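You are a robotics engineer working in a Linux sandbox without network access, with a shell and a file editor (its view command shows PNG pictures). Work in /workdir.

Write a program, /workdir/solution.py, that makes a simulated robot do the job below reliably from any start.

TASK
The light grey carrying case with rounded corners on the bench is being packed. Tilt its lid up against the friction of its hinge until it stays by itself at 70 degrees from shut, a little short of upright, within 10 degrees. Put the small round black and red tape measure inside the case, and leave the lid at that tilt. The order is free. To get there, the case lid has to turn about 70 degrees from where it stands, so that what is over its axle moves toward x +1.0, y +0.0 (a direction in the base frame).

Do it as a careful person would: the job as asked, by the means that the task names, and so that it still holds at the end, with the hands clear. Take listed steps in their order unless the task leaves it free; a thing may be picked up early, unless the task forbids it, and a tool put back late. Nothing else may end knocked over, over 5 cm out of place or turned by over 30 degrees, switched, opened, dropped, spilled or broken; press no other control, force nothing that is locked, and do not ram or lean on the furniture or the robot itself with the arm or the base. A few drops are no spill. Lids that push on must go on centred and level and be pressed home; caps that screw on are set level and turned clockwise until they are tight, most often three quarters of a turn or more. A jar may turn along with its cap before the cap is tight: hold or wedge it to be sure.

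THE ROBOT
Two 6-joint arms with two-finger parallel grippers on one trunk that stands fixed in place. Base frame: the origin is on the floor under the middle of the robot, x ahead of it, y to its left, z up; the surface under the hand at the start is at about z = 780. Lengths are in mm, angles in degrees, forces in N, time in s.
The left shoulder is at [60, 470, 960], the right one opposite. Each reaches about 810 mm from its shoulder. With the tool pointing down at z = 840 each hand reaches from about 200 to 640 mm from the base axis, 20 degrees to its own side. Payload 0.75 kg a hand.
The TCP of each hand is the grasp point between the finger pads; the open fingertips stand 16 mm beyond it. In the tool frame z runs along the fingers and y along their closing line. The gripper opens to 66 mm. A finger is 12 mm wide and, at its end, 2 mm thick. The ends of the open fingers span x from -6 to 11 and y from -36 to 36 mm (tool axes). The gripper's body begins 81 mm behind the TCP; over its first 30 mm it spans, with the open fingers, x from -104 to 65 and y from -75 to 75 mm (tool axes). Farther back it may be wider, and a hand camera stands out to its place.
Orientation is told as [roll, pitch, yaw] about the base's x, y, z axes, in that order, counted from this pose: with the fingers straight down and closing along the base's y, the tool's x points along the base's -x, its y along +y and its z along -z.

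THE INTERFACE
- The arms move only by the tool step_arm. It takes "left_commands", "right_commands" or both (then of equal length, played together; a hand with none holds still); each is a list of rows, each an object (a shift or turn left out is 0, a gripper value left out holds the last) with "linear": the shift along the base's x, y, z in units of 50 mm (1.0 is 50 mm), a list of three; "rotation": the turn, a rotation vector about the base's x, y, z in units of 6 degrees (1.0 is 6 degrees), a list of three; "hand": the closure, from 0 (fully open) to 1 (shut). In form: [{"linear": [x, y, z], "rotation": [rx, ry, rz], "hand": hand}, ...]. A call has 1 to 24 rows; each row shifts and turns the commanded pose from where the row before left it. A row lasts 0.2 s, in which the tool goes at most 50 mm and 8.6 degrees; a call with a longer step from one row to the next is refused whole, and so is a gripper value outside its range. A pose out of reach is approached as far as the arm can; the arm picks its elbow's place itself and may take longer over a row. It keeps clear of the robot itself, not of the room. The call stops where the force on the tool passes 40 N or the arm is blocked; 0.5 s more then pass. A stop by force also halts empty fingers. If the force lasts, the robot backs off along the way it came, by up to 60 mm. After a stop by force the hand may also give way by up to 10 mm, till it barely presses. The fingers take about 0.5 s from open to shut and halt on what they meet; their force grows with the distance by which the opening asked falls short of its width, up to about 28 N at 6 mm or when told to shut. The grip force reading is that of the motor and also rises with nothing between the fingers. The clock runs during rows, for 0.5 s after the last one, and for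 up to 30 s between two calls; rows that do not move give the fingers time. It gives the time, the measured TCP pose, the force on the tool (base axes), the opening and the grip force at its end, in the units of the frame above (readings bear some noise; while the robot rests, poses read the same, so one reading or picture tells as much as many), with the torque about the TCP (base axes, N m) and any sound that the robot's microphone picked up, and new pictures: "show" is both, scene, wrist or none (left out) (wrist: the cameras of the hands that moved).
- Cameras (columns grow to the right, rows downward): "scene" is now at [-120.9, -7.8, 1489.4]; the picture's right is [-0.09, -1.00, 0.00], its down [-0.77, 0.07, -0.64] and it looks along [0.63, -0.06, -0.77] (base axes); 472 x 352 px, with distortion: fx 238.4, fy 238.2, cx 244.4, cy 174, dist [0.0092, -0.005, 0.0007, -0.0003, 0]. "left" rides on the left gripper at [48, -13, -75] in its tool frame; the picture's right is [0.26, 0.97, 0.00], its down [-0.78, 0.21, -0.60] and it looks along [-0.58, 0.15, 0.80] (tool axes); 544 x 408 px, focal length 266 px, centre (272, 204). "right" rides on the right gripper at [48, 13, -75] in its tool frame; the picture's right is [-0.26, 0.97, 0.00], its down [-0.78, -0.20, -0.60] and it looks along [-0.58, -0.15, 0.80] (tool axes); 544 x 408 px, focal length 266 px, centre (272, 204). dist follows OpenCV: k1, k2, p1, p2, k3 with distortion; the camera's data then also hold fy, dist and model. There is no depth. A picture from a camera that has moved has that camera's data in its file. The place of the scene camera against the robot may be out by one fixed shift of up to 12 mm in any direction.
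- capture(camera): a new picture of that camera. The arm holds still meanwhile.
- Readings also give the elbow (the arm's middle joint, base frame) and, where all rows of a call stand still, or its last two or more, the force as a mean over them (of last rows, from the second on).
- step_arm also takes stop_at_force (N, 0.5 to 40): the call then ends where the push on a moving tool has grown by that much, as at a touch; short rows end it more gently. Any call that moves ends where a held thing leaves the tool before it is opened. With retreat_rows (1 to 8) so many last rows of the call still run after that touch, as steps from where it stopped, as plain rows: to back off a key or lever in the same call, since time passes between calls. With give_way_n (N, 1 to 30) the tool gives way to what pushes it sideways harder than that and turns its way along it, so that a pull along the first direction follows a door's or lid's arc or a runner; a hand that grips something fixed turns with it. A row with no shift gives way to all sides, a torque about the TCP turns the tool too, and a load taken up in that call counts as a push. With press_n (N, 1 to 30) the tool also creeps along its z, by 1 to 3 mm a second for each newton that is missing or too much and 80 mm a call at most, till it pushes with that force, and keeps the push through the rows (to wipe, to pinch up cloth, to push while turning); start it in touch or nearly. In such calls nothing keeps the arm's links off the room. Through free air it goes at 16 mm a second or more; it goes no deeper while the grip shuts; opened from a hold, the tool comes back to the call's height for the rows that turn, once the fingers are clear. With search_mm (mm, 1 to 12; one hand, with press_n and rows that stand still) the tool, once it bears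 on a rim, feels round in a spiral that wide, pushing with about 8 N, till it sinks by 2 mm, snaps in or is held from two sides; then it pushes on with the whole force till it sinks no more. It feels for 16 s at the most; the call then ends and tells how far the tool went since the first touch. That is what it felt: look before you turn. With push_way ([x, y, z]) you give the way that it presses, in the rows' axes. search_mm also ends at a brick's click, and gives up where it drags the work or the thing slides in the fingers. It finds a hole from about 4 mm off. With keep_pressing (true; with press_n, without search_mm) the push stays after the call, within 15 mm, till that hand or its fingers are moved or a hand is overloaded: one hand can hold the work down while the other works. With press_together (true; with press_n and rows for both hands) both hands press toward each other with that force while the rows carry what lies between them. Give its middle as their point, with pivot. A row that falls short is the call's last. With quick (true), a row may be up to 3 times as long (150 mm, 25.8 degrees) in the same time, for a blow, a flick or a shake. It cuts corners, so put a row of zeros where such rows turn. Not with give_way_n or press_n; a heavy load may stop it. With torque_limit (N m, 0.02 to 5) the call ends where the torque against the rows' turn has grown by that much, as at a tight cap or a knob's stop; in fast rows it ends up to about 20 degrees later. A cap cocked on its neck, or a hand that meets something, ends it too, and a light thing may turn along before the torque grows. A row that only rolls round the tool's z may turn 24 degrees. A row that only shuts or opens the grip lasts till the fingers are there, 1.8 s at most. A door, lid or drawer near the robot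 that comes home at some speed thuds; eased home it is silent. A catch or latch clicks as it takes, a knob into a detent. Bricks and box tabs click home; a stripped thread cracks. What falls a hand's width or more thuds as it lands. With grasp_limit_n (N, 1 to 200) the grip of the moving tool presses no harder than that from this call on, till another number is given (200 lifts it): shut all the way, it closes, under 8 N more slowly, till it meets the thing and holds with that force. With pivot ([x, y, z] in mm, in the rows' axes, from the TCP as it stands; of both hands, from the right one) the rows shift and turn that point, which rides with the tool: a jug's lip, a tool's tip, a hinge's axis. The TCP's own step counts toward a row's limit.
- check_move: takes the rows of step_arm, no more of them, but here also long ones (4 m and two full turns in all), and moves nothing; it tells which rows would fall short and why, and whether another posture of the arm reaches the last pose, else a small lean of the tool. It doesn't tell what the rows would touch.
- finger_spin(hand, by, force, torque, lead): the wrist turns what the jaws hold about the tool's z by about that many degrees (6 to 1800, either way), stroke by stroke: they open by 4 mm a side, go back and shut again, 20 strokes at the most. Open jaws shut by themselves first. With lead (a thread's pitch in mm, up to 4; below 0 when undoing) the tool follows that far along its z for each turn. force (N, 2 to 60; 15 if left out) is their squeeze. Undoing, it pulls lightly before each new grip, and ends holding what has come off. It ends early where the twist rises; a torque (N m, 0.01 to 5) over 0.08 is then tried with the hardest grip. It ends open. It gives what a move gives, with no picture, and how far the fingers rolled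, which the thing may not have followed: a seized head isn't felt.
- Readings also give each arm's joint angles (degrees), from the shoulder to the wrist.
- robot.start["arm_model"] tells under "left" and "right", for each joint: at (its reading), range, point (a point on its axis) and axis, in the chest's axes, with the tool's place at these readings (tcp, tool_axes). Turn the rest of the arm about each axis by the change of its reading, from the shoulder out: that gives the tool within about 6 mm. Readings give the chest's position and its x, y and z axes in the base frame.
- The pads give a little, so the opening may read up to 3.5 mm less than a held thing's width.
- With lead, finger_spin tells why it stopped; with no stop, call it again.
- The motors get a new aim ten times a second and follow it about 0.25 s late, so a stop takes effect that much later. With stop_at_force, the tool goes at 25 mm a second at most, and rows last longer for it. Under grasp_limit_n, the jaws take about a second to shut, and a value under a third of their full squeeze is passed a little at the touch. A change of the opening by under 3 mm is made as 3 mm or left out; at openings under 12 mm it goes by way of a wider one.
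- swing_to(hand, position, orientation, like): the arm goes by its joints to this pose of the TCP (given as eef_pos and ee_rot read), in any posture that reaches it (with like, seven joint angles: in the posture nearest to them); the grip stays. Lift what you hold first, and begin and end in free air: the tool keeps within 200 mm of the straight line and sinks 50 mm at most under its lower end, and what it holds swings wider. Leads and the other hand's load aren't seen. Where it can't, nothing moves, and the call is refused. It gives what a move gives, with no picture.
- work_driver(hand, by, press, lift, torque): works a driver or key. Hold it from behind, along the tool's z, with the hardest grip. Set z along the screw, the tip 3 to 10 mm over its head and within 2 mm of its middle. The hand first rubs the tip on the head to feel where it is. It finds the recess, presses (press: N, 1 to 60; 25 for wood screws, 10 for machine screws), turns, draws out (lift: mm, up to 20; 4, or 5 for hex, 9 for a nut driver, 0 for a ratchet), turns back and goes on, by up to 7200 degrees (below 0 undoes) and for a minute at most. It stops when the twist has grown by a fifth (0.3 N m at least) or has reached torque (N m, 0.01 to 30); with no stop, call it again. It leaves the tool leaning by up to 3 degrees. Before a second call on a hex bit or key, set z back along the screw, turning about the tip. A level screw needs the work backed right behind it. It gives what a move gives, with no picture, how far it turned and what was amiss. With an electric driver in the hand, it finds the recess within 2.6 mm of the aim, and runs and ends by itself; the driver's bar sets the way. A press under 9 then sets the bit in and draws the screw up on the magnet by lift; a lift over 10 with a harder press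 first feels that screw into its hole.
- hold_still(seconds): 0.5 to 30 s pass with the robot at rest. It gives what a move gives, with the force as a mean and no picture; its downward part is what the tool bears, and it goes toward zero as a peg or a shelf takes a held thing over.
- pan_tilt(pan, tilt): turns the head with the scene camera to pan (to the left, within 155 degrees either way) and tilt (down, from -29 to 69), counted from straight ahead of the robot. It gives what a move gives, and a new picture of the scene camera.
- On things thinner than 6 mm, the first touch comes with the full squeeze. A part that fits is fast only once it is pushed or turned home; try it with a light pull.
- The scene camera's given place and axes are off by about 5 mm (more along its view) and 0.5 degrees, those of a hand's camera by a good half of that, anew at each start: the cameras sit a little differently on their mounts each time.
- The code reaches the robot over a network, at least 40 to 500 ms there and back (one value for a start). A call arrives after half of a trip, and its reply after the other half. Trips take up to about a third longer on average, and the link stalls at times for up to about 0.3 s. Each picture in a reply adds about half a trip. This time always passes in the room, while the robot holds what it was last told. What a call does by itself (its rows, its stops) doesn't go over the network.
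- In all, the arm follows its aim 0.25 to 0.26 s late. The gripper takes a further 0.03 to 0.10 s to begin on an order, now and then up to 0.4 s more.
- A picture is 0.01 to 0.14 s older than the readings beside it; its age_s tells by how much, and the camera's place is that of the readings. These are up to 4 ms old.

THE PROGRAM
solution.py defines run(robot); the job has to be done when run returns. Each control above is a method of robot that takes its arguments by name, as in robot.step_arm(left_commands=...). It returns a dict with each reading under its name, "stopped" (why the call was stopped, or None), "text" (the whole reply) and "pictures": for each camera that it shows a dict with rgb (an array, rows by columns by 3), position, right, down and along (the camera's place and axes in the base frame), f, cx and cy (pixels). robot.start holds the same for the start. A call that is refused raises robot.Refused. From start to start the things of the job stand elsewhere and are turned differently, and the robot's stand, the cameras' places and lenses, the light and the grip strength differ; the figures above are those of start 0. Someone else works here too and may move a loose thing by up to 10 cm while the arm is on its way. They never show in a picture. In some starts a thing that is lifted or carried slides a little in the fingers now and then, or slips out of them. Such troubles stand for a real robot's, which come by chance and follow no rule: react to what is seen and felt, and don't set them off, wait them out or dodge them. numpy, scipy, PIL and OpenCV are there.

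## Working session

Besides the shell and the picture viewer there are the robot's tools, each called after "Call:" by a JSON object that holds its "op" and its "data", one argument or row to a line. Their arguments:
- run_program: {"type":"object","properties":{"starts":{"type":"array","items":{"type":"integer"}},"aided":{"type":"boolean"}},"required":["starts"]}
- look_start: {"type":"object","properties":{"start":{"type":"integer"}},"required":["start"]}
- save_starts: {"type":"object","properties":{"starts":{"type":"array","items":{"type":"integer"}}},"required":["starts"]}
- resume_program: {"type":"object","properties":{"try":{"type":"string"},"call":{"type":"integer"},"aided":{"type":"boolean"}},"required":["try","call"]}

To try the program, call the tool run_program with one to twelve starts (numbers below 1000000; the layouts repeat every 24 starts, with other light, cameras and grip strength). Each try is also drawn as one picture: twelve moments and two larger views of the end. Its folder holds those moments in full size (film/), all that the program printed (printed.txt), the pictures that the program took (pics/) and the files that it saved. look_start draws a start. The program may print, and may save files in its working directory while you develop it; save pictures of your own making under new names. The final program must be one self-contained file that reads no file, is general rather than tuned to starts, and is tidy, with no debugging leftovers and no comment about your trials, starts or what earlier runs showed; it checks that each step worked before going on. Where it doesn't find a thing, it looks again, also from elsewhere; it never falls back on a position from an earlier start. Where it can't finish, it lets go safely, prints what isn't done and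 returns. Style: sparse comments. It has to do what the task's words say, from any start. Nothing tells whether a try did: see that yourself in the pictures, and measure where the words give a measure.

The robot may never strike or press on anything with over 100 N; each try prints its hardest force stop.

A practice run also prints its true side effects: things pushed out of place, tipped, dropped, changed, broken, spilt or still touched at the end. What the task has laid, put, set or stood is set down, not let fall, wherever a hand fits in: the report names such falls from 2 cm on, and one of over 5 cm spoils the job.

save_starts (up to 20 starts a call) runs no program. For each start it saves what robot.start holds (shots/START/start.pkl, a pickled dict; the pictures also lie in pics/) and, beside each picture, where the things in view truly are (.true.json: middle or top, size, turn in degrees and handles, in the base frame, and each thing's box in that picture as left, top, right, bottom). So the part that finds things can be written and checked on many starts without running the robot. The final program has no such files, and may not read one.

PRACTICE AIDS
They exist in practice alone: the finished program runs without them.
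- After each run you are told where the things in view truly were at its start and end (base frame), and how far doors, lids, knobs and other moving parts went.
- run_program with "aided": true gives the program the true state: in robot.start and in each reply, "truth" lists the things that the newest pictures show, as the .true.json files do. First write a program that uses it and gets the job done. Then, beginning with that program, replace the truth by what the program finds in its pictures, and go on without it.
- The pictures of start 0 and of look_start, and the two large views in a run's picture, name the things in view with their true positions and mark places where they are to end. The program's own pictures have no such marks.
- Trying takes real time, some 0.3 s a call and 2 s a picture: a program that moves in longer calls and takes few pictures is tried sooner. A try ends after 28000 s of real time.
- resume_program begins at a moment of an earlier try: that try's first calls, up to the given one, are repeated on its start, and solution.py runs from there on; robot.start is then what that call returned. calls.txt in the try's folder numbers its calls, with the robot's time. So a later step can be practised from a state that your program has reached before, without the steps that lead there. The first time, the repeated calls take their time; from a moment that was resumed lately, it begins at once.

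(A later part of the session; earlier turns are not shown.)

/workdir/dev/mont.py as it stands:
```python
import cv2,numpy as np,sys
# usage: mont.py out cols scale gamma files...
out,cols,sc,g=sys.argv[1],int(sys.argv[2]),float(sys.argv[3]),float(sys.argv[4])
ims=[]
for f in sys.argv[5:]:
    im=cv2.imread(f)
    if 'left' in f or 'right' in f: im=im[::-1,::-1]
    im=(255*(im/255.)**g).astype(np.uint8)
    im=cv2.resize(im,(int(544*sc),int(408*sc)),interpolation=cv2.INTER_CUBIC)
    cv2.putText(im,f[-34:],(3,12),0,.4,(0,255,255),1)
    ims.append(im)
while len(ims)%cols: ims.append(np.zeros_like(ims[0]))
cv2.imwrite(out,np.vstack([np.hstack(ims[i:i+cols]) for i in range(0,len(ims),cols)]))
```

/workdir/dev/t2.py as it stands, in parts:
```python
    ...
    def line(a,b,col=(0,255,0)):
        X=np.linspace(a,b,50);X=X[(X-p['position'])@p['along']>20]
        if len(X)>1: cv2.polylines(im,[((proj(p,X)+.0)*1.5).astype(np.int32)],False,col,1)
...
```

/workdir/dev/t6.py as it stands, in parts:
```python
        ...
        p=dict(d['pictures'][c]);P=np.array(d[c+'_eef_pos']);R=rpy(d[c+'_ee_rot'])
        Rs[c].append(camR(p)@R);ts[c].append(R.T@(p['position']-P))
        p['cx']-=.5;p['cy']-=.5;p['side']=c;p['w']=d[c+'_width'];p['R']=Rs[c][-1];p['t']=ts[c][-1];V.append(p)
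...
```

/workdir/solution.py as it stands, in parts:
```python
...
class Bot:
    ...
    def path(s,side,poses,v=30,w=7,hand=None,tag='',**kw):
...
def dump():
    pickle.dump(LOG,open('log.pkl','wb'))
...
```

```bash
cd /workdir; mkdir -p src; cat > src/a_core.py <<'E'
"""Tilts the case lid up to 70 degrees and puts the tape measure into the case."""
import cv2
import numpy as np
from scipy.ndimage import map_coordinates
from scipy.spatial.transform import Rotation

BENCH = 780.0


class Trouble(Exception):
    """A step that could not be done."""


# ---------------------------------------------------------------- poses (4 x 4, mm and degrees)

def pose(at=(0, 0, 0), turn=(0, 0, 0)):
    T = np.eye(4)
    T[:3, :3] = Rotation.from_rotvec(turn, degrees=True).as_matrix()
    T[:3, 3] = at
    return T


def tool_pose(at, rpy):
    T = pose(at)
    T[:3, :3] = Rotation.from_euler("xyz", rpy, degrees=True).as_matrix() @ np.diag([-1.0, 1, -1])
    return T


def shifted(T, by):
    return pose(by) @ T


def apply(T, X):
    return np.asarray(X, float) @ T[:3, :3].T + T[:3, 3]


def turn_between(A, B):
    return Rotation.from_matrix(B[:3, :3] @ A[:3, :3].T).as_rotvec(degrees=True)


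def blend(A, B, t):
    T = pose(turn=t * turn_between(A, B)) @ A
    T[:3, 3] = (1 - t) * A[:3, 3] + t * B[:3, 3]
    return T


def yaw_of(T):
    return np.degrees(np.arctan2(T[1, 0], T[0, 0]))


def wrap(angle, period=360.0):
    return (angle + period / 2) % period - period / 2


def unit(v):
    return v / np.maximum(np.linalg.norm(v, axis=-1, keepdims=True), 1e-9)


inv = np.linalg.inv
norm = np.linalg.norm


# ---------------------------------------------------------------- pictures and edge fitting

class View:
    """A picture with its camera; `frame` is the camera's pose."""

    def __init__(self, pic, frame=None):
        self.rgb = np.asarray(pic["rgb"])
        self.f = np.array([pic["f"], pic.get("fy", pic["f"])])
        self.centre = np.array([pic["cx"], pic["cy"]]) - 0.5
        self.dist = np.asarray(pic.get("dist", np.zeros(5)), float)
        if frame is None:
            frame = pose(pic["position"])
            axes = np.array([pic["right"], pic["down"], pic["along"]], float).T
            frame[:3, :3] = Rotation.from_matrix(axes).as_matrix()
        self.frame = frame
        self.log = cv2.GaussianBlur(np.log(self.rgb.astype(np.float32) + 10), (0, 0), 0.7)
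        self.blind = np.zeros(self.rgb.shape[:2], np.uint8)

    @property
    def eye(self):
        return self.frame[:3, 3]

    def project(self, X):
        c = (np.asarray(X, float) - self.eye) @ self.frame[:3, :3]
        depth = np.maximum(c[..., 2], 1.0)
        x, y = c[..., 0] / depth, c[..., 1] / depth
        k1, k2, p1, p2, k3 = self.dist
        r = np.minimum(x * x + y * y, 3.0)
        k = 1 + r * (k1 + r * (k2 + r * k3))
        x, y = x * k + 2 * p1 * x * y + p2 * (r + 2 * x * x), y * k + p1 * (r + 2 * y * y) + 2 * p2 * x * y
        return np.stack([x, y], -1) * self.f + self.centre

    def sees(self, uv, margin=3):
        h, w = self.blind.shape
        inside = (uv >= margin).all(-1) & (uv < [w - margin, h - margin]).all(-1)
        px = np.clip(np.rint(uv), 0, [w - 1, h - 1]).astype(int)
        return inside & (self.blind[px[..., 1], px[..., 0]] == 0)

    def sample(self, uv):
        at = uv.reshape(-1, 2).T[::-1]
        values = [map_coordinates(self.log[..., k], at, order=1, mode="nearest") for k in range(3)]
        return np.stack(values, -1).reshape(uv.shape[:-1] + (3,))

    def contrast(self, uv, normal, kind, gap=0.8):
        """Strength of an edge of the given kind (see Edges) at these pixels."""
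        before, after = self.sample(uv - gap * normal), self.sample(uv + gap * normal)
        step = after - before
        grey = step.mean(-1)
        colour = norm(step - grey[..., None], axis=-1)
        strength = np.where(kind == ANY, np.abs(grey), np.maximum(grey * kind, 0)) + 0.5 * colour
        if (kind == LINE).any():
            sides = np.minimum(self.sample(uv - 2 * gap * normal), self.sample(uv + 2 * gap * normal))
            strength = np.where(kind == LINE, np.maximum((sides - self.sample(uv)).mean(-1), 0), strength)
        return strength


# Kinds of edge: either way, brighter or darker on the outer side, a thin dark line.
ANY, BRIGHTER, DARKER, LINE = 0, 1, -1, 2


class Edges:
    """Points on a thing's edges with their tangents, outer sides and kinds."""

    def __init__(self, parts):
        """parts: (points, tangents, outward, kind) each."""
        self.points, self.tangents, self.outward = (
            np.concatenate([np.broadcast_to(p[k], np.shape(p[0])) for p in parts]).astype(float) for k in range(3))
        self.kind = np.concatenate([np.full(len(p[0]), p[3]) for p in parts])
        self.part = np.concatenate([np.full(len(p[0]), i) for i, p in enumerate(parts)])

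    def seen_in(self, view, place):
        uv = view.project(place(self.points))
        along = unit(view.project(place(self.points + 0.2 * self.tangents)) - uv)
        normal = along[:, ::-1] * [1, -1]
        out = view.project(place(self.points + 0.2 * self.outward)) - uv
        return uv, np.where((normal * out).sum(-1, keepdims=True) < 0, -normal, normal)


def segment(a, b, n, outward, kind):
    a, b = np.array(a, float), np.array(b, float)
    return np.linspace(a, b, n), unit(b - a), np.array(outward, float), kind


class Fit:
    def __init__(self, x, edges, seen, matched, uv):
        self.x, self.part, self.seen, self.matched, self.uv = x, edges.part, seen, matched, uv

    def share(self, *parts):
        """Share of the visible points of these parts (all by default) that lie on an edge."""
        chosen = self.seen & (np.isin(self.part, parts) if parts else True)
        return self.matched[chosen].sum() / max(chosen.sum(), 4)


def fit_edges(view, edges_at, place_at, x, prior, sigma, reaches, floor=0.05):
    """Moves the parameters x till the edges lie on those in the picture.

    edges_at(x) gives the visible Edges, place_at(x) the function that takes them to the view's frame.
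    """
    x, sigma = np.array(x, float), np.array(sigma, float)
    for reach in reaches:
        edges = edges_at(x)
        uv, normal = edges.seen_in(view, place_at(x))
        offsets = np.arange(-reach, reach + 0.01, 0.25 if reach < 4 else 0.5)
        probes = uv[:, None] + offsets[:, None] * normal[:, None]
        strength = view.contrast(probes, normal[:, None], edges.kind[:, None])
        peaks = np.zeros_like(strength)
        middle = strength[:, 1:-1]
        peaks[:, 1:-1] = middle * (middle >= strength[:, 2:]) * (middle >= strength[:, :-2]) * (middle > floor)
        best = (np.sqrt(peaks) * np.exp(-0.5 * (offsets / reach) ** 2) * view.sees(probes)).argmax(1)
        seen = view.sees(uv)
        found = seen & (best > 0)
        target = probes[np.arange(len(uv)), best]

        def misses(at):
            return ((view.project(place_at(at)(edges.points)) - target) * normal).sum(-1)

        J = np.stack([(misses(x + d) - misses(x)) / 0.01 for d in 0.01 * np.eye(len(x))], -1)
        for _ in range(4):
            miss = misses(x)
            weight = found / (1 + (miss / max(0.3 * reach, 0.5)) ** 2) ** 2
            H = J.T @ (weight[:, None] * J) + np.diag(sigma ** -2.0)
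            x = x - np.linalg.solve(H, J.T @ (weight * miss) + (x - prior) / sigma ** 2)
    return Fit(x, edges, seen, found & (np.abs(misses(x)) < 0.9), view.project(place_at(x)(edges.points)))


# ---------------------------------------------------------------- the fingers, as the hand's camera sees them

JAW = 33.0
TIP = np.array([3.3, 0.0, 16.0])


def finger_edges():
    """Edges of both open fingers, in the tool frame."""
    parts = []
    for side in (-1, 1):
        for a, b, n, outward, kind in (
                ((6.0, 0.0, 15.9), (0.0, 0.0, 15.8), 5, (0, 0, 1), BRIGHTER),
                ((-2.15, 0.16, 13.7), (-18.8, 4.6, -32.9), 20, (-1, 0, 0), BRIGHTER),
                ((8.7, 3.95, 12.5), (15.6, 17.89, -20.95), 16, (1, 1, 1), BRIGHTER),
                ((0.76, 2.25, -4.5), (-14.2, 6.14, -47.5), 12, (-1, 0, 0), ANY)):
            a, b = ((np.array(p) + [0, JAW, 0]) * [1, side, 1] for p in (a, b))
            parts.append(segment(a, b, n, np.array(outward) * [1, side, 1], kind))
    return Edges(parts)


def finger_mask(view, tool, width):
    """Pixels that the fingers hide or border on."""
    outline = np.array([[8, 0, 16], [-1.5, 0, 16], [8, 2.7, 16], [-1.5, 2.7, 16], [-26, 6.5, -53], [-26, 32, -53],
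                        [21, 5.5, -41], [21, 27, -41], [24, 8, -58], [24, 33, -58], [-24, 8, -62]])
    mask = np.zeros(view.rgb.shape[:2], np.uint8)
    for side in (-1, 1):
        uv = view.project(apply(tool, (outline + [0, width / 2, 0]) * [1, side, 1]))
        cv2.fillConvexPoly(mask, cv2.convexHull(np.clip(uv, -4000, 4000).astype(np.int32)), 1)
    return cv2.dilate(mask, np.ones((7, 7), np.uint8))


def calibrate_camera(pic, mount):
    """The camera's pose on the hand, found from the open fingers in its picture, or None."""
    view, edges = View(pic, mount), finger_edges()
    grid = np.arange(-9, 9.1, 1.2)
    shifts = np.stack(np.meshgrid(grid, grid, grid), -1).reshape(-1, 3)
    normal = edges.seen_in(view, lambda X: X)[1]
    uv = view.project(edges.points + shifts[:, None])
    start = shifts[np.sqrt(view.contrast(uv, normal, edges.kind, 2.0)).mean(1).argmax()]
    fit = fit_edges(view, lambda x: edges, lambda x: lambda X: apply(pose(x[:3], x[3:]), X), np.r_[start, 0, 0, 0],
                    np.zeros(6), [8, 8, 8, 0.7, 0.7, 0.7], (5, 3, 2, 1.5))
    return inv(pose(fit.x[:3], fit.x[3:])) @ mount if fit.share() > 0.7 else None


E
cat > src/c_arm.py <<'E'
# ---------------------------------------------------------------- the arms

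JOINTS = [0, 1, 3, 4, 5, 6]
PLAY = np.array([0.2, 1.1, 0.5, 0.4, 0.3, 0.4])  # how far friction lets each joint trail its command, degrees


class Arm:
    """One arm: its kinematics, its commanded pose and its camera."""

    def __init__(self, robot, side):
        self.robot, self.side, self.reply = robot, side, robot.start
        model = robot.start["arm_model"][side]
        chest = pose(robot.start["chest position"])
        chest[:3, :3] = np.array(robot.start["chest axes"]).T
        self.axes = unit(np.array(model["axis"])[JOINTS]) @ chest[:3, :3].T
        self.pivots = apply(chest, np.array(model["point"])[JOINTS])
        self.zero = np.array(model["at"])[JOINTS]
        self.limits = np.array(model["range"])[JOINTS]
        self.home = pose(model["tcp"])
        self.home[:3, :3] = Rotation.from_matrix(np.array(model["tool_axes"]).T).as_matrix()
        self.home = chest @ self.home
        self.command = self.pose
        self.closure = 1 - self.width / (2 * JAW)
        self.sag = np.zeros(6)
        self.mount = inv(self.pose) @ View(robot.start["pictures"][side]).frame

    @property
    def pose(self):
        return tool_pose(self.reply[self.side + "_eef_pos"], self.reply[self.side + "_ee_rot"])

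    @property
    def joints(self):
        return np.array(self.reply[self.side + "_joint angles"])[JOINTS]

    @property
    def width(self):
        return self.reply[self.side + "_width"]

    def chain(self, q):
        """The tool's pose and every joint's axis and pivot at the angles q."""
        T, axes, pivots = np.eye(4), [], []
        for axis, pivot, angle in zip(self.axes, self.pivots, q - self.zero):
            axes.append(T[:3, :3] @ axis)
            pivots.append(apply(T, pivot))
            turn = pose(turn=axis * angle)
            turn[:3, 3] = pivot - turn[:3, :3] @ pivot
            T = T @ turn
        return T @ self.home, np.array(axes), np.array(pivots)

    def solve(self, goal, q=None):
        """Joint angles near q for this pose, and how far (mm) they fall short of it."""
        q = self.joints if q is None else np.array(q, float)
        for _ in range(40):
            T, axes, pivots = self.chain(q)
            error = np.r_[goal[:3, 3] - T[:3, 3], 3 * turn_between(T, goal)]
            if norm(error) < 0.02:
                break
            J = np.r_[np.radians(np.cross(axes, T[:3, 3] - pivots)).T, 3 * axes.T]
            step = np.linalg.solve(J.T @ J + 0.003 * np.eye(6), J.T @ error)
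            q = np.clip(q + step * min(1, 20 / np.abs(step).max()), *self.limits.T)
        return q, norm(error)

    def play(self, rows, **options):
        """Plays rows; False if the arm was stopped or fell short."""
        for first in range(0, len(rows), 24):
            batch = rows[first:first + 24]
            self.reply = self.robot.step_arm(**{self.side + "_commands": batch}, **options)
            if self.reply["stopped"] or "out of reach" in self.reply["text"]:
                self.command, self.sag = self.pose, np.zeros(6)
                return False
            for row in batch:
                at = self.command[:3, 3] + 50 * np.array(row["linear"])
                self.command = pose(turn=6 * np.array(row["rotation"])) @ self.command
                self.command[:3, 3] = at
        return True

    def row(self, shift=(0, 0, 0), turn=(0, 0, 0)):
        return {"linear": [float(v) / 50 for v in shift], "rotation": [float(v) / 6 for v in turn],
                "hand": float(np.clip(self.closure, 0, 1))}

    def follow(self, poses, speed=30.0, rest=0, **options):
        """Commands straight moves through the poses; speed in mm a row."""
        rows, last = [], self.command
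        for goal in poses:
            shift, turn = goal[:3, 3] - last[:3, 3], turn_between(last, goal)
            n = int(np.ceil(max(norm(shift) / speed, norm(turn) / min(7.0, speed), 1)))
            rows += [self.row(shift / n, turn / n)] * n
            last = goal
        return self.play(rows + [self.row()] * rest, **options)

    def aim(self, q, last):
        """The command that brings the joints from `last` to q against their friction."""
        return self.chain(q - self.sag + PLAY * np.clip((q - last) / 0.12, -1, 1))[0]

    def go(self, goal, speed=30.0, within=None, tries=4):
        """Moves straight to the goal, then corrects till the reading is `within` so many mm of it."""
        for _ in range(tries if within else 1):
            start, before = self.pose, self.solve(self.pose)[0]
            n = int(np.ceil(max(norm(goal[:3, 3] - start[:3, 3]) / speed, norm(turn_between(start, goal)) / 6, 1)))
            q, commands = before, []
            for k in range(1, n + 1):
                last, q = q, self.solve(blend(start, goal, k / n), q)[0]
                commands.append(self.aim(q, last))
            if not self.follow(commands, max(1.5 * speed, 12.0) if speed < 30 else 45.0, rest=1):
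                return False
            now = self.solve(self.pose)[0]
            self.sag += np.clip(now - q, -1, 1) * np.where(np.abs(q - last) > 0.05, 0.8, 0.4)
            if within and norm(self.pose[:3, 3] - goal[:3, 3]) < within:
                break
        return True

    def grip(self, closure, rows=2, **options):
        self.closure = closure
        return self.play([self.row()] * rows, **options)

    def look(self):
        view = View(self.robot.capture(camera=self.side)["pictures"][self.side], self.pose @ self.mount)
        view.blind = finger_mask(view, self.pose, self.width)
        return view


E
cat > dev/logwrap.py <<'E'

# ---- development only
import pickle
np.set_printoptions(precision=2,suppress=True,linewidth=200)
LOG=[];TRUTH={}
class Logged:
    def __init__(s,r):
        s.r=r;s.start=r.start;s.Refused=r.Refused;LOG.append(('start',r.start));s.upd(r.start)
    def upd(s,r):
        for t in r.get('truth') or []: TRUTH[t['name']]=t
    def __getattr__(s,n):
        def f(**k):
            L=getattr(s.r,n)(**k);LOG.append((n,L));s.upd(L)
            for side in('left','right'):
                if side+'_commands' in k or k.get('hand')==side:
                    print('  #%d'%(len(LOG)-1),n,'t',L.get('time'),side,L.get(side+'_eef_pos'),L.get(side+'_ee_rot'),'F',L.get(side+'_contact_force'),'w',L.get(side+'_width'),L.get(side+'_grip_force'),'q',[L[side+'_joint angles'][i] for i in JOINTS],L['stopped'] or '',[l for l in L['text'].split('\n') if not l.startswith(('left_','right_','time','chest','head','left joints','right joints'))] or '')
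            if n in('capture','pan_tilt'): print('  #%d'%(len(LOG)-1),n,k)
            return L
        return f
_run=run
def run(robot):
    try: _run(Logged(robot))
    finally: pickle.dump(LOG,open('log.pkl','wb'))
E
cat > src/b_tape.py <<'E'
# ---------------------------------------------------------------- the tape measure

TAPE_HALF, TAPE_WALL, TAPE_TOP, TAPE_RED = 33.0, 24.5, 29.5, 14.2
CLIP, CLIP_TURN = np.array([19.1, 6.7, 31.0]), 20.0


def tape_ring(half, z, n=64):
    """Points, tangents and outward normals of the rounded square outline."""
    def at(t):
        c, s = np.cos(t), np.sin(t)
        r = half * (np.abs(c) ** 2.57 + np.abs(s) ** 2.57) ** (-1 / 2.57)
        return np.stack([r * c, r * s, np.full(n, z)], -1)
    t = np.linspace(0, 2 * np.pi, n, endpoint=False)
    tangent = unit(at(t + 0.01) - at(t - 0.01))
    return at(t), tangent, np.cross(tangent, [0, 0, 1])


def tape_edges(eye):
    """Edges seen from `eye` (the tape measure's frame): outline, chamfer's inner edge and the clip."""
    wall, tangent, out = tape_ring(TAPE_HALF, TAPE_WALL)
    top = tape_ring(TAPE_HALF - 4.3, TAPE_TOP)[0]
    sight = unit(eye - wall)
    chamfer = (sight * unit(5 * out + [0, 0, 4.3])).sum(-1)
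    side = (sight * out).sum(-1)
    groups = [(wall, (chamfer > 0.1) & (side < -0.02), BRIGHTER), (top, chamfer < 0, BRIGHTER),
              (wall, side > 0.25, ANY), (top, chamfer > 0.25, ANY)]
    parts = [(ring[m], tangent[m], out[m], kind) for ring, m, kind in groups]
    turn = pose(turn=(0, 0, CLIP_TURN))
    for s in (-1, 1):
        for a, b, n, outward in (((-0.85, s, 1), (0.85, s, 1), 12, (0, s, 0)), ((s, -0.6, 1), (s, 0.6, 1), 5, (s, 0, 0))):
            parts.append(segment(apply(turn, CLIP * a), apply(turn, CLIP * b), n, apply(turn, outward), DARKER))
    return Edges(parts)


def refine_tape(view, guess, spread=10.0):
    """The tape measure's pose near the guess, and the fit."""
    def frame(x):
        return guess @ pose((0, 0, TAPE_TOP)) @ pose(x[:3], x[3:]) @ pose((0, 0, -TAPE_TOP))

    def place(x):
        T = frame(x)
        return lambda X: apply(T, X)

    edges = tape_edges(apply(inv(guess), view.eye))
    normal = edges.seen_in(view, place(np.zeros(6)))[1]
    grid = np.arange(-spread, spread + 0.1, 1.0)
    shifts = np.stack(np.meshgrid(grid, grid, [-6, 0, 6]), -1).reshape(-1, 3)
    uv = view.project(apply(guess, edges.points + shifts[:, None]))
    score = (np.sqrt(view.contrast(uv, normal, edges.kind, 1.8)) * view.sees(uv)).sum(1)
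    fit = fit_edges(view, lambda x: tape_edges(apply(inv(frame(x)), view.eye)), place,
                    np.r_[shifts[score.argmax()], 0, 0, 0], np.zeros(6), [30, 30, 12, 2, 2, 20], (6, 4, 3, 2, 1.5, 1.5))
    return frame(fit.x), fit


E
cat > dev/e4.py <<'E'
def run(robot):
    a=Arm(robot,'left')
    m=calibrate_camera(robot.start['pictures']['left'],a.mount);print(a.mount[:3,3],m[:3,3]);a.mount=m
    t=TRUTH['tape measure'];tape=pose(t['centre'][:2]+[780],(0,0,t['yaw']))
    yaw=wrap(t['yaw'],180)
    def grasp(h): return tape@pose(turn=(0,0,yaw-t['yaw']))@tool_pose((0,0,h),(0,0,0))@pose(-TIP)
    a.go(grasp(110));
    for h in (80,55,40,34,30,27,24,21,18,14,10,6):
        if h>20:
            v=a.look();T,fit=refine_tape(v,tape)
            if fit.share()>.6: tape=T
            print('tape',T[:3,3],turn_between(pose(turn=(0,0,t['yaw'])),T),fit.share(),'tip in tape',apply(inv(T)@a.pose,TIP),apply(inv(T)@a.pose,TIP+[0,33,0]))
        g=grasp(h);print('goal',h,g[:3,3]);a.go(g,speed=8,within=1.0 if h>28 else None)
        print('sag',a.sag)
    a.look();print(TRUTH['tape measure'])
    a.grip(1,4);a.look()
    a.go(shifted(a.pose,(0,0,50)),speed=10);a.look();print(TRUTH['tape measure'])
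    a.go(shifted(a.pose,(0,0,-50)),speed=10);a.grip(0,4);a.look();print(TRUTH['tape measure'])
    a.go(shifted(a.pose,(0,0,50)),speed=10);a.look();print(TRUTH['tape measure'])
E
cat src/a_core.py src/b_tape.py src/c_arm.py dev/e4.py dev/logwrap.py > solution.py
python3 - <<'E'
import sys;sys.path.insert(0,'/workdir')
from solution import *
import time
class R: pass
sh,xs=pickle.load(open('/workdir/dev/fing.pkl','rb'))
for s in range(40):
    r=R();r.start=pickle.load(open(f'/workdir/shots/{s}/start.pkl','rb'))
    for k,side in enumerate(('left','right')):
        a=Arm(r,side);t=time.time();m=calibrate_camera(r.start['pictures'][side],a.mount)
        print(s,side,None if m is None else m[:3,3]-[48.25,12.83*(2*k-1),-74.9+.7*k]-xs[2*s+k,:3],round(time.time()-t,2),end=' | ')
    print()
E
```

```text
0 left [ 0.02 -0.04 -0.03] 0.16 | 0 right [-0.11  0.06 -0.07] 0.13 | 
1 left [-0.1  -0.23  0.18] 0.13 | 1 right [-0.08  0.12  0.11] 0.14 | 
2 left [-0.02 -0.04  0.04] 0.13 | 2 right [-0.03  0.05  0.01] 0.13 | 
3 left [-0.08 -0.14  0.19] 0.13 | 3 right [ 0.04 -0.08  0.01] 0.14 | 
4 left [-0.02  0.1   0.05] 0.14 | 4 right [-0.15 -0.01 -0.04] 0.14 | 
5 left [-0.04  0.02  0.09] 0.15 | 5 right [-0.2   0.12 -0.09] 0.13 | 
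6 left [-0.1  -0.13  0.1 ] 0.14 | 6 right [ 0.    0.04 -0.01] 0.14 | 
7 left [-0.19 -0.05 -0.01] 0.14 | 7 right [ 0.02 -0.02  0.06] 0.13 | 
8 left [ 0.02 -0.    0.02] 0.13 | 8 right [-0.19  0.04 -0.02] 0.13 | 
9 left [-0.04 -0.04  0.06] 0.13 | 9 right [-0.15 -0.03 -0.01] 0.13 | 
10 left [-0.04 -0.04 -0.  ] 0.17 | 10 right [-0.23  0.14 -0.07] 0.14 | 
11 left [0.07 0.05 0.12] 0.14 | 11 right [-0.01 -0.1  -0.  ] 0.14 | 
12 left [0.08 0.1  0.07] 0.14 | 12 right [-0.   -0.05 -0.03] 0.13 | 
13 left [-0.09 -0.09 -0.03] 0.13 | 13 right [ 0.11 -0.03 -0.01] 0.13 | 
14 left [-0.04  0.01  0.08] 0.14 | 14 right [-0.11  0.13 -0.1 ] 0.13 | 
15 left [0.02 0.01 0.1 ] 0.14 | 15 right [-0.17  0.06 -0.17] 0.14 | 
16 left [-0.12 -0.07  0.04] 0.15 | 16 right [-0.21  0.06 -0.16] 0.14 | 
17 left [-0.01 -0.   -0.01] 0.14 | 17 right [0.04 0.08 0.12] 0.14 | 
18 left [-0.08  0.09 -0.02] 0.14 | 18 right [-0.06  0.07  0.02] 0.15 | 
19 left [0.05 0.1  0.15] 0.14 | 19 right [-0.04  0.06  0.07] 0.14 | 
20 left [-0.07 -0.19  0.04] 0.15 | 20 right [ 0.01 -0.08  0.06] 0.14 | 
21 left [0.04 0.07 0.01] 0.14 | 21 right [ 0.04 -0.15 -0.03] 0.14 | 
22 left [-0.1  -0.14 -0.06] 0.14 | 22 right [-0.05 -0.04 -0.01] 0.14 | 
23 left [-0.03 -0.02 -0.06] 0.13 | 23 right [-0.16 -0.01 -0.08] 0.14 | 
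24 left [0.01 0.01 0.11] 0.14 | 24 right [ 0.04 -0.03  0.05] 0.13 | 
25 left [0.04 0.02 0.07] 0.14 | 25 right [-0.03  0.01  0.04] 0.13 | 
26 left [-0.09 -0.03 -0.01] 0.14 | 26 right [ 0.07 -0.07  0.06] 0.15 | 
27 left [0.1  0.02 0.17] 0.14 | 27 right [-0.16  0.24  0.04] 0.14 | 
28 left [ 0.08 -0.16  0.24] 0.13 | 28 right [-0.05  0.02 -0.01] 0.14 | 
29 left [0.03 0.05 0.05] 0.14 | 29 right [-0.18 -0.02 -0.15] 0.14 | 
30 left [ 0.01  0.05 -0.03] 0.13 | 30 right [-0.08  0.07 -0.02] 0.14 | 
31 left [ 0.04 -0.06  0.16] 0.14 | 31 right [-0.02 -0.03 -0.04] 0.14 | 
32 left [-0.   -0.18  0.18] 0.14 | 32 right [0.03 0.02 0.01] 0.14 | 
33 left [0.09 0.02 0.1 ] 0.14 | 33 right [-0.02  0.08  0.07] 0.13 | 
34 left [-0.06 -0.01  0.01] 0.14 | 34 right [-0.22  0.05 -0.03] 0.14 | 
35 left [-0.04  0.05  0.05] 0.13 | 35 right [-0.06 -0.04 -0.01] 0.13 | 
36 left [0.01 0.   0.04] 0.13 | 36 right [-0.16  0.09 -0.08] 0.13 | 
37 left [-0.01  0.01  0.05] 0.13 | 37 right [ 0.06 -0.01  0.03] 0.13 | 
38 left [0.16 0.08 0.08] 0.13 | 38 right [-0.03  0.05  0.09] 0.13 | 
39 left [0.04 0.03 0.04] 0.13 | 39 right [-0.14 -0.03 -0.11] 0.14 | 
```

Call:
{"op": "run_program", "data": {
  "starts": [0],
  "aided": true
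}}

```text
start 0: the program ran to its end; ended at 61 s after 44 calls; force stops 0; side effects: none; picture: runs/006_start0/film.png
truly, at the start (base frame, mm): case lid middle [492.0, -90.0, 894.0], turned to -0.0 degrees (shut 0.0, open 105.0); tape measure middle [337.0, 144.0, 795.0], turned -155.0 degrees; regulator lead middle [370.0, 407.0, 782.0]; receiver module middle [371.0, 368.0, 784.0], turned 120.0 degrees; antistatic bag middle [431.0, 540.0, 786.0], turned 180.0 degrees; antistatic bag middle [460.0, 497.0, 788.0], turned 180.0 degrees; grey carrying case middle [483.0, -90.0, 824.0], turned 0.0 degrees; voltage regulator middle [447.0, 376.0, 784.0], turned 160.0 degrees; receiver lead middle [365.0, 302.0, 782.0]
truly, at the end (base frame, mm): case lid middle [492.0, -90.0, 894.0], turned to -0.0 degrees (shut 0.0, open 105.0); tape measure middle [354.0, 112.0, 795.0], turned -157.0 degrees; battery strap middle [338.0, 196.0, 781.0], its own corners [[381.0, 177.0, 781.0], [306.0, 229.0, 781.0], [296.0, 217.0, 779.0], [371.0, 165.0, 781.0]], 100% lying open; silver hex driver middle [462.0, 234.0, 790.0], turned -14.0 degrees; rubber bung middle [479.0, 182.0, 784.0], turned 180.0 degrees; short ruler middle [504.0, 134.0, 781.0], turned -166.0 degrees; receiver lead middle [365.0, 302.0, 782.0]; three-way socket wrench middle [439.0, 316.0, 788.0], turned 112.0 degrees; servo lead middle [473.0, 303.0, 782.0]; receiver module middle [371.0, 368.0, 784.0], turned 120.0 degrees; grey carrying case middle [483.0, -90.0, 824.0], turned 0.0 degrees; voltage regulator middle [447.0, 376.0, 784.0], turned 160.0 degrees; regulator lead middle [370.0, 407.0, 782.0]; antistatic bag middle [460.0, 497.0, 788.0], turned 180.0 degrees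; long screw middle [558.0, 471.0, 782.0], turned 176.0 degrees; antistatic bag middle [431.0, 540.0, 786.0], turned 180.0 degrees
truly, parts that move: case lid turns from 0 (shut) to 105 (open) degrees: -0 at the start, -0 to -0 on the way, -0 at the end
l 21 [340.11 147.24 823.16]
  #30 step_arm t 38.9 left [340.8, 147.2, 827.3] [1.0, -1.1, 24.9] F [6.8, -6.3, 14.6] w 65.9 0.1 q [49.6, 26.4, 99.3, -1.6, 55.0, 75.4]  
sag [ 0.25  0.22  0.13 -0.59  0.57  0.41]
goal 18 [340.14 147.32 820.16]
  #31 step_arm t 40.3 left [340.8, 147.3, 827.6] [0.5, -1.6, 25.1] F [5.1, -5.3, 26.6] w 65.9 0.0 q [49.7, 26.0, 100.0, -2.0, 54.0, 76.0]  
sag [ 0.31 -0.58  0.33 -0.88  0.72  0.48]
goal 14 [340.18 147.42 816.16]
  #32 step_arm t 41.8 left [341.2, 147.1, 827.5] [0.3, -1.4, 25.3] F [-12.8, 15.9, 34.5] w 65.9 0.2 q [49.6, 26.0, 100.0, -1.7, 53.9, 75.9]  
sag [ 0.29 -1.38  0.42 -0.92  1.21  0.46]
goal 10 [340.22 147.52 812.16]
  #33 step_arm t 43.8 left [341.2, 146.9, 827.5] [0.2, -1.6, 25.4] F [-1.1, 2.1, 16.4] w 65.9 0.4 q [49.7, 25.9, 100.1, -1.9, 53.8, 76.2]  
sag [ 0.31 -2.18  0.45 -1.01  2.01  0.57]
goal 6 [340.26 147.63 808.16]
  #34 step_arm t 45.5 left [341.5, 146.7, 827.6] [-0.2, -1.7, 25.2] F [-2.2, 1.9, 32.0] w 65.9 0.1 q [49.7, 25.8, 100.4, -2.0, 53.2, 76.0]  
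sag [ 0.33 -2.98  0.53 -1.2   2.81  0.62]
  #35 capture {'camera': 'left'}
{'name': 'tape measure', 'centre': [338.0, 143.0, 795.0], 'size': [68.0, 66.0, 31.0], 'yaw': -156.0, 'tilt': 0, 'foot_top_z': [780.0, 811.0]}
  #36 step_arm t 48.0 left [344.6, 145.7, 826.8] [-1.1, -2.0, 25.0] F [-5.0, 7.7, 24.2] w 0.0 19.4 q [49.5, 25.8, 100.5, -2.0, 52.2, 75.6]  
  #37 capture {'camera': 'left'}
  #38 step_arm t 51.0 left [348.7, 140.7, 874.7] [-2.1, -2.3, 24.6] F [-1.0, -0.1, -9.5] w 0.0 18.8 q [49.5, 21.4, 97.1, -1.8, 58.8, 74.9]  
  #39 capture {'camera': 'left'}
{'name': 'tape measure', 'centre': [354.0, 111.0, 795.0], 'size': [68.0, 66.0, 31.0], 'yaw': -157.0, 'tilt': 0, 'foot_top_z': [780.0, 811.0]}
  #40 step_arm t 54.0 left [347.5, 143.5, 827.1] [-2.3, -2.6, 24.9] F [2.2, -0.1, 11.0] w 0.0 19.2 q [49.5, 25.6, 100.8, -2.3, 50.7, 75.7]  
  #41 step_arm t 56.9 left [348.1, 143.8, 827.5] [-2.4, -2.8, 25.0] F [0.2, 0.5, -0.3] w 65.9 0.1 q [49.5, 25.6, 100.8, -2.6, 50.6, 76.0]  
  #42 capture {'camera': 'left'}
{'name': 'tape measure', 'centre': [354.0, 112.0, 795.0], 'size': [68.0, 66.0, 31.0], 'yaw': -157.0, 'tilt': 0, 'foot_top_z': [780.0, 811.0]}
  #43 step_arm t 59.9 left [351.4, 138.7, 876.5] [-2.5, -2.6, 24.8] F [-0.3, -1.3, -9.7] w 65.9 0.1 q [49.5, 21.6, 96.5, -2.1, 58.8, 75.2]  
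  #44 capture {'camera': 'left'}
{'name': 'tape measure', 'centre': [354.0, 112.0, 795.0], 'size': [68.0, 66.0, 31.0], 'yaw': -157.0, 'tilt': 0, 'foot_top_z': [780.0, 811.0]}
```

```bash
cd /workdir; head -75 runs/006_start0/printed.txt;  P=runs/006_start0/pics; F=($(ls $P/*left.png)); python3 dev/mont.py dev/v.png 3 1 0.6 ${F[@]:3:12}
```

```text
[ 47.17 -13.18 -75.05] [ 47.22 -12.1  -76.86]
  #1 step_arm t 4.1 left [335.5, 145.9, 898.4] [1.3, -0.4, 25.0] F [-9.2, 12.0, 0.7] w 65.9 0.1 q [50.0, 19.5, 95.1, -0.7, 66.6, 75.3]  
  #2 capture {'camera': 'left'}
tape [338.22 149.25 788.92] [1.34 0.02 0.7 ] 0.9166666666666666 tip in tape [ 6.18 -0.54 93.54] [  5.77 -33.54  93.58]
goal 80 [341.23 148.44 884.92]
  #3 step_arm t 6.3 left [342.4, 151.3, 881.4] [1.9, -0.9, 25.6] F [-0.2, -1.8, 6.1] w 65.9 0.1 q [49.1, 21.3, 95.9, -1.5, 64.4, 75.3]  
  #4 step_arm t 8.0 left [342.1, 146.3, 887.2] [1.1, -0.4, 25.9] F [0.6, 0.0, -9.0] w 65.9 0.1 q [49.2, 21.0, 95.1, -0.7, 64.9, 75.3]  
  #5 step_arm t 9.2 left [340.8, 151.1, 885.3] [1.6, -0.9, 25.4] F [10.7, -14.2, -2.0] w 65.9 0.0 q [49.2, 20.6, 96.1, -1.4, 64.6, 75.1]  
  #6 step_arm t 10.6 left [340.3, 146.9, 884.6] [1.1, -0.3, 26.3] F [-9.2, 11.0, 1.8] w 65.9 0.1 q [49.3, 20.9, 95.7, -0.6, 64.3, 75.8]  
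sag [ 0.56  0.88  0.12 -0.74  0.32  1.26]
  #7 capture {'camera': 'left'}
tape [338.62 149.11 788.29] [ 1.8  -0.33  0.5 ] 0.8947368421052632 tip in tape [ 1.17  0.37 80.37] [  1.63 -32.63  80.15]
goal 55 [341.21 148.3  859.32]
  #8 step_arm t 13.2 left [341.4, 151.0, 857.9] [1.6, -1.2, 25.2] F [2.4, -1.2, 5.5] w 65.9 0.0 q [49.3, 23.1, 97.9, -1.7, 60.2, 75.4]  
  #9 step_arm t 14.5 left [340.5, 146.6, 859.9] [1.4, -0.6, 25.6] F [-9.5, 13.2, 0.1] w 65.9 0.1 q [49.5, 23.4, 97.1, -1.0, 60.7, 75.6]  
  #10 step_arm t 15.8 left [340.5, 150.0, 857.6] [1.9, -1.3, 25.2] F [10.3, -12.7, -3.7] w 65.9 0.0 q [49.5, 23.4, 97.7, -1.9, 60.5, 75.7]  
  #11 step_arm t 17.1 left [342.1, 147.1, 859.9] [1.3, -1.0, 25.6] F [0.2, -0.5, -6.4] w 65.9 0.0 q [49.5, 23.4, 97.2, -1.4, 60.4, 75.8]  
sag [ 0.49  0.98  0.3  -0.69  0.24  0.99]
  #12 capture {'camera': 'left'}
tape [338.04 147.89 787.15] [ 1.81 -0.31  0.51] 0.8671875 tip in tape [-1.35  0.62 56.72] [ -1.29 -32.38  56.6 ]
goal 40 [340.72 147.54 843.18]
  #13 step_arm t 19.9 left [340.4, 149.9, 843.4] [1.3, -1.1, 25.5] F [2.1, -1.9, 6.9] w 65.9 0.0 q [49.4, 24.5, 98.9, -1.6, 57.6, 75.8]  
  #14 step_arm t 21.1 left [340.9, 146.7, 843.2] [1.6, -1.1, 25.6] F [-9.9, 12.3, 0.3] w 65.9 0.0 q [49.7, 25.1, 97.9, -1.6, 58.3, 76.1]  
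sag [ 0.42  0.76  0.64 -0.72  0.02  1.03]
  #15 capture {'camera': 'left'}
tape [337.82 147.34 786.64] [ 1.75 -0.36  0.43] 0.9224137931034483 tip in tape [-0.28  0.45 40.53] [ -0.17 -32.55  40.63]
goal 34 [340.49 147.23 836.68]
  #16 step_arm t 22.9 left [339.2, 148.4, 835.8] [1.6, -0.8, 25.0] F [1.3, -3.4, 6.3] w 65.9 0.1 q [49.6, 25.5, 99.0, -1.4, 56.8, 75.3]  
  #17 step_arm t 24.3 left [343.4, 146.6, 838.5] [1.1, -1.6, 25.6] F [-7.3, 8.2, -0.7] w 65.9 0.0 q [49.6, 25.5, 98.3, -2.1, 56.8, 76.3]  
  #18 step_arm t 25.5 left [338.2, 148.6, 835.2] [1.6, -0.7, 25.4] F [2.7, -2.7, 1.7] w 65.9 0.1 q [49.6, 25.5, 99.1, -1.3, 56.8, 75.7]  
  #19 step_arm t 26.7 left [342.4, 146.4, 838.2] [1.2, -1.4, 25.4] F [-8.5, 10.9, 1.7] w 65.9 0.1 q [49.6, 25.5, 98.3, -1.9, 57.0, 76.0]  
sag [ 0.34  0.57  0.8  -0.88 -0.13  0.79]
  #20 capture {'camera': 'left'}
tape [337.72 147.32 786.14] [ 1.84 -0.46  0.58] 0.9459459459459459 tip in tape [-1.67  1.58 36.02] [ -1.77 -31.42  35.86]
goal 30 [340.33 147.26 832.18]
  #21 step_arm t 28.9 left [339.1, 145.8, 832.5] [1.7, -1.0, 26.0] F [2.2, -1.2, 6.0] w 65.9 0.1 q [49.9, 26.2, 98.5, -1.6, 56.8, 76.8]  
  #22 step_arm t 30.3 left [341.3, 149.0, 831.5] [1.7, -1.5, 24.8] F [9.5, -13.0, -5.3] w 65.9 0.0 q [49.6, 26.1, 98.9, -2.2, 56.3, 75.7]  
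  #23 step_arm t 31.6 left [341.3, 145.1, 833.9] [0.9, -0.7, 26.3] F [-4.1, 5.5, -5.0] w 65.9 0.1 q [49.5, 26.0, 98.5, -1.0, 56.2, 76.4]  
  #24 step_arm t 33.1 left [339.2, 148.6, 831.8] [1.8, -1.5, 25.1] F [3.5, -3.7, 2.0] w 65.9 0.2 q [49.9, 26.0, 99.1, -2.3, 56.3, 76.2]  
sag [ 0.39  0.62  0.58 -0.82  0.27  0.76]
  #25 capture {'camera': 'left'}
tape [337.87 146.99 786.26] [ 1.95 -0.6   0.66] 0.91 tip in tape [ 0.27 -2.19 29.44] [ -0.04 -35.19  29.6 ]
goal 27 [340.41 146.94 829.31]
  #26 step_arm t 35.1 left [341.8, 144.7, 830.2] [1.0, -1.2, 26.2] F [-4.8, 5.4, 3.5] w 65.9 0.0 q [49.8, 26.5, 98.5, -1.6, 55.7, 76.9]  
sag [ 0.32  0.68  0.31 -0.53  0.13  0.97]
  #27 capture {'camera': 'left'}
tape [337.61 147.12 786.01] [ 1.88 -0.5   0.37] 0.9381443298969072 tip in tape [-0.4   3.01 28.22] [  0.09 -29.98  27.94]
goal 24 [340.25 147.22 826.06]
  #28 step_arm t 37.1 left [340.8, 147.2, 827.1] [1.4, -1.4, 25.1] F [8.4, -9.2, 12.6] w 65.9 0.1 q [49.8, 26.6, 99.1, -2.1, 55.4, 76.0]  
sag [ 0.33  0.57  0.29 -0.65  0.14  0.83]
  #29 capture {'camera': 'left'}
tape [337.49 146.79 786.1 ] [ 1.48 -0.56  0.29] 0.9468085106382979 tip in tape [-0.76  0.16 24.92] [ -0.86 -32.84  25.09]
goal 21 [340.11 147.24 823.16]
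  #30 step_arm t 38.9 left [340.8, 147.2, 827.3] [1.0, -1.1, 24.9] F [6.8, -6.3, 14.6] w 65.9 0.1 q [49.6, 26.4, 99.3, -1.6, 55.0, 75.4]  
sag [ 0.25  0.22  0.13 -0.59  0.57  0.41]
goal 18 [340.14 147.32 820.16]
  #31 step_arm t 40.3 left [340.8, 147.3, 827.6] [0.5, -1.6, 25.1] F [5.1, -5.3, 26.6] w 65.9 0.0 q [49.7, 26.0, 100.0, -2.0, 54.0, 76.0]  
sag [ 0.31 -0.58  0.33 -0.88  0.72  0.48]
goal 14 [340.18 147.42 816.16]
  #32 step_arm t 41.8 left [341.2, 147.1, 827.5] [0.3, -1.4, 25.3] F [-12.8, 15.9, 34.5] w 65.9 0.2 q [49.6, 26.0, 100.0, -1.7, 53.9, 75.9]  
sag [ 0.29 -1.38  0.42 -0.92  1.21  0.46]
goal 10 [340.22 147.52 812.16]
  #33 step_arm t 43.8 left [341.2, 146.9, 827.5] [0.2, -1.6, 25.4] F [-1.1, 2.1, 16.4] w 65.9 0.4 q [49.7, 25.9, 100.1, -1.9, 53.8, 76.2]  
sag [ 0.31 -2.18  0.45 -1.01  2.01  0.57]
goal 6 [340.26 147.63 808.16]
  #34 step_arm t 45.5 left [341.5, 146.7, 827.6] [-0.2, -1.7, 25.2] F [-2.2, 1.9, 32.0] w 65.9 0.1 q [49.7, 25.8, 100.4, -2.0, 53.2, 76.0]  
sag [ 0.33 -2.98  0.53 -1.2   2.81  0.62]
  #35 capture {'camera': 'left'}
{'name': 'tape measure', 'centre': [338.0, 143.0, 795.0], 'size': [68.0, 66.0, 31.0], 'yaw': -156.0, 'tilt': 0, 'foot_top_z': [780.0, 811.0]}
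  #36 step_arm t 48.0 left [344.6, 145.7, 826.8] [-1.1, -2.0, 25.0] F [-5.0, 7.7, 24.2] w 0.0 19.4 q [49.5, 25.8, 100.5, -2.0, 52.2, 75.6]  
  #37 capture {'camera': 'left'}
  #38 step_arm t 51.0 left [348.7, 140.7, 874.7] [-2.1, -2.3, 24.6] F [-1.0, -0.1, -9.5] w 0.0 18.8 q [49.5, 21.4, 97.1, -1.8, 58.8, 74.9]  
  #39 capture {'camera': 'left'}
{'name': 'tape measure', 'centre': [354.0, 111.0, 795.0], 'size': [68.0, 66.0, 31.0], 'yaw': -157.0, 'tilt': 0, 'foot_top_z': [780.0, 811.0]}
  #40 step_arm t 54.0 left [347.5, 143.5, 827.1] [-2.3, -2.6, 24.9] F [2.2, -0.1, 11.0] w 0.0 19.2 q [49.5, 25.6, 100.8, -2.3, 50.7, 75.7]  
```

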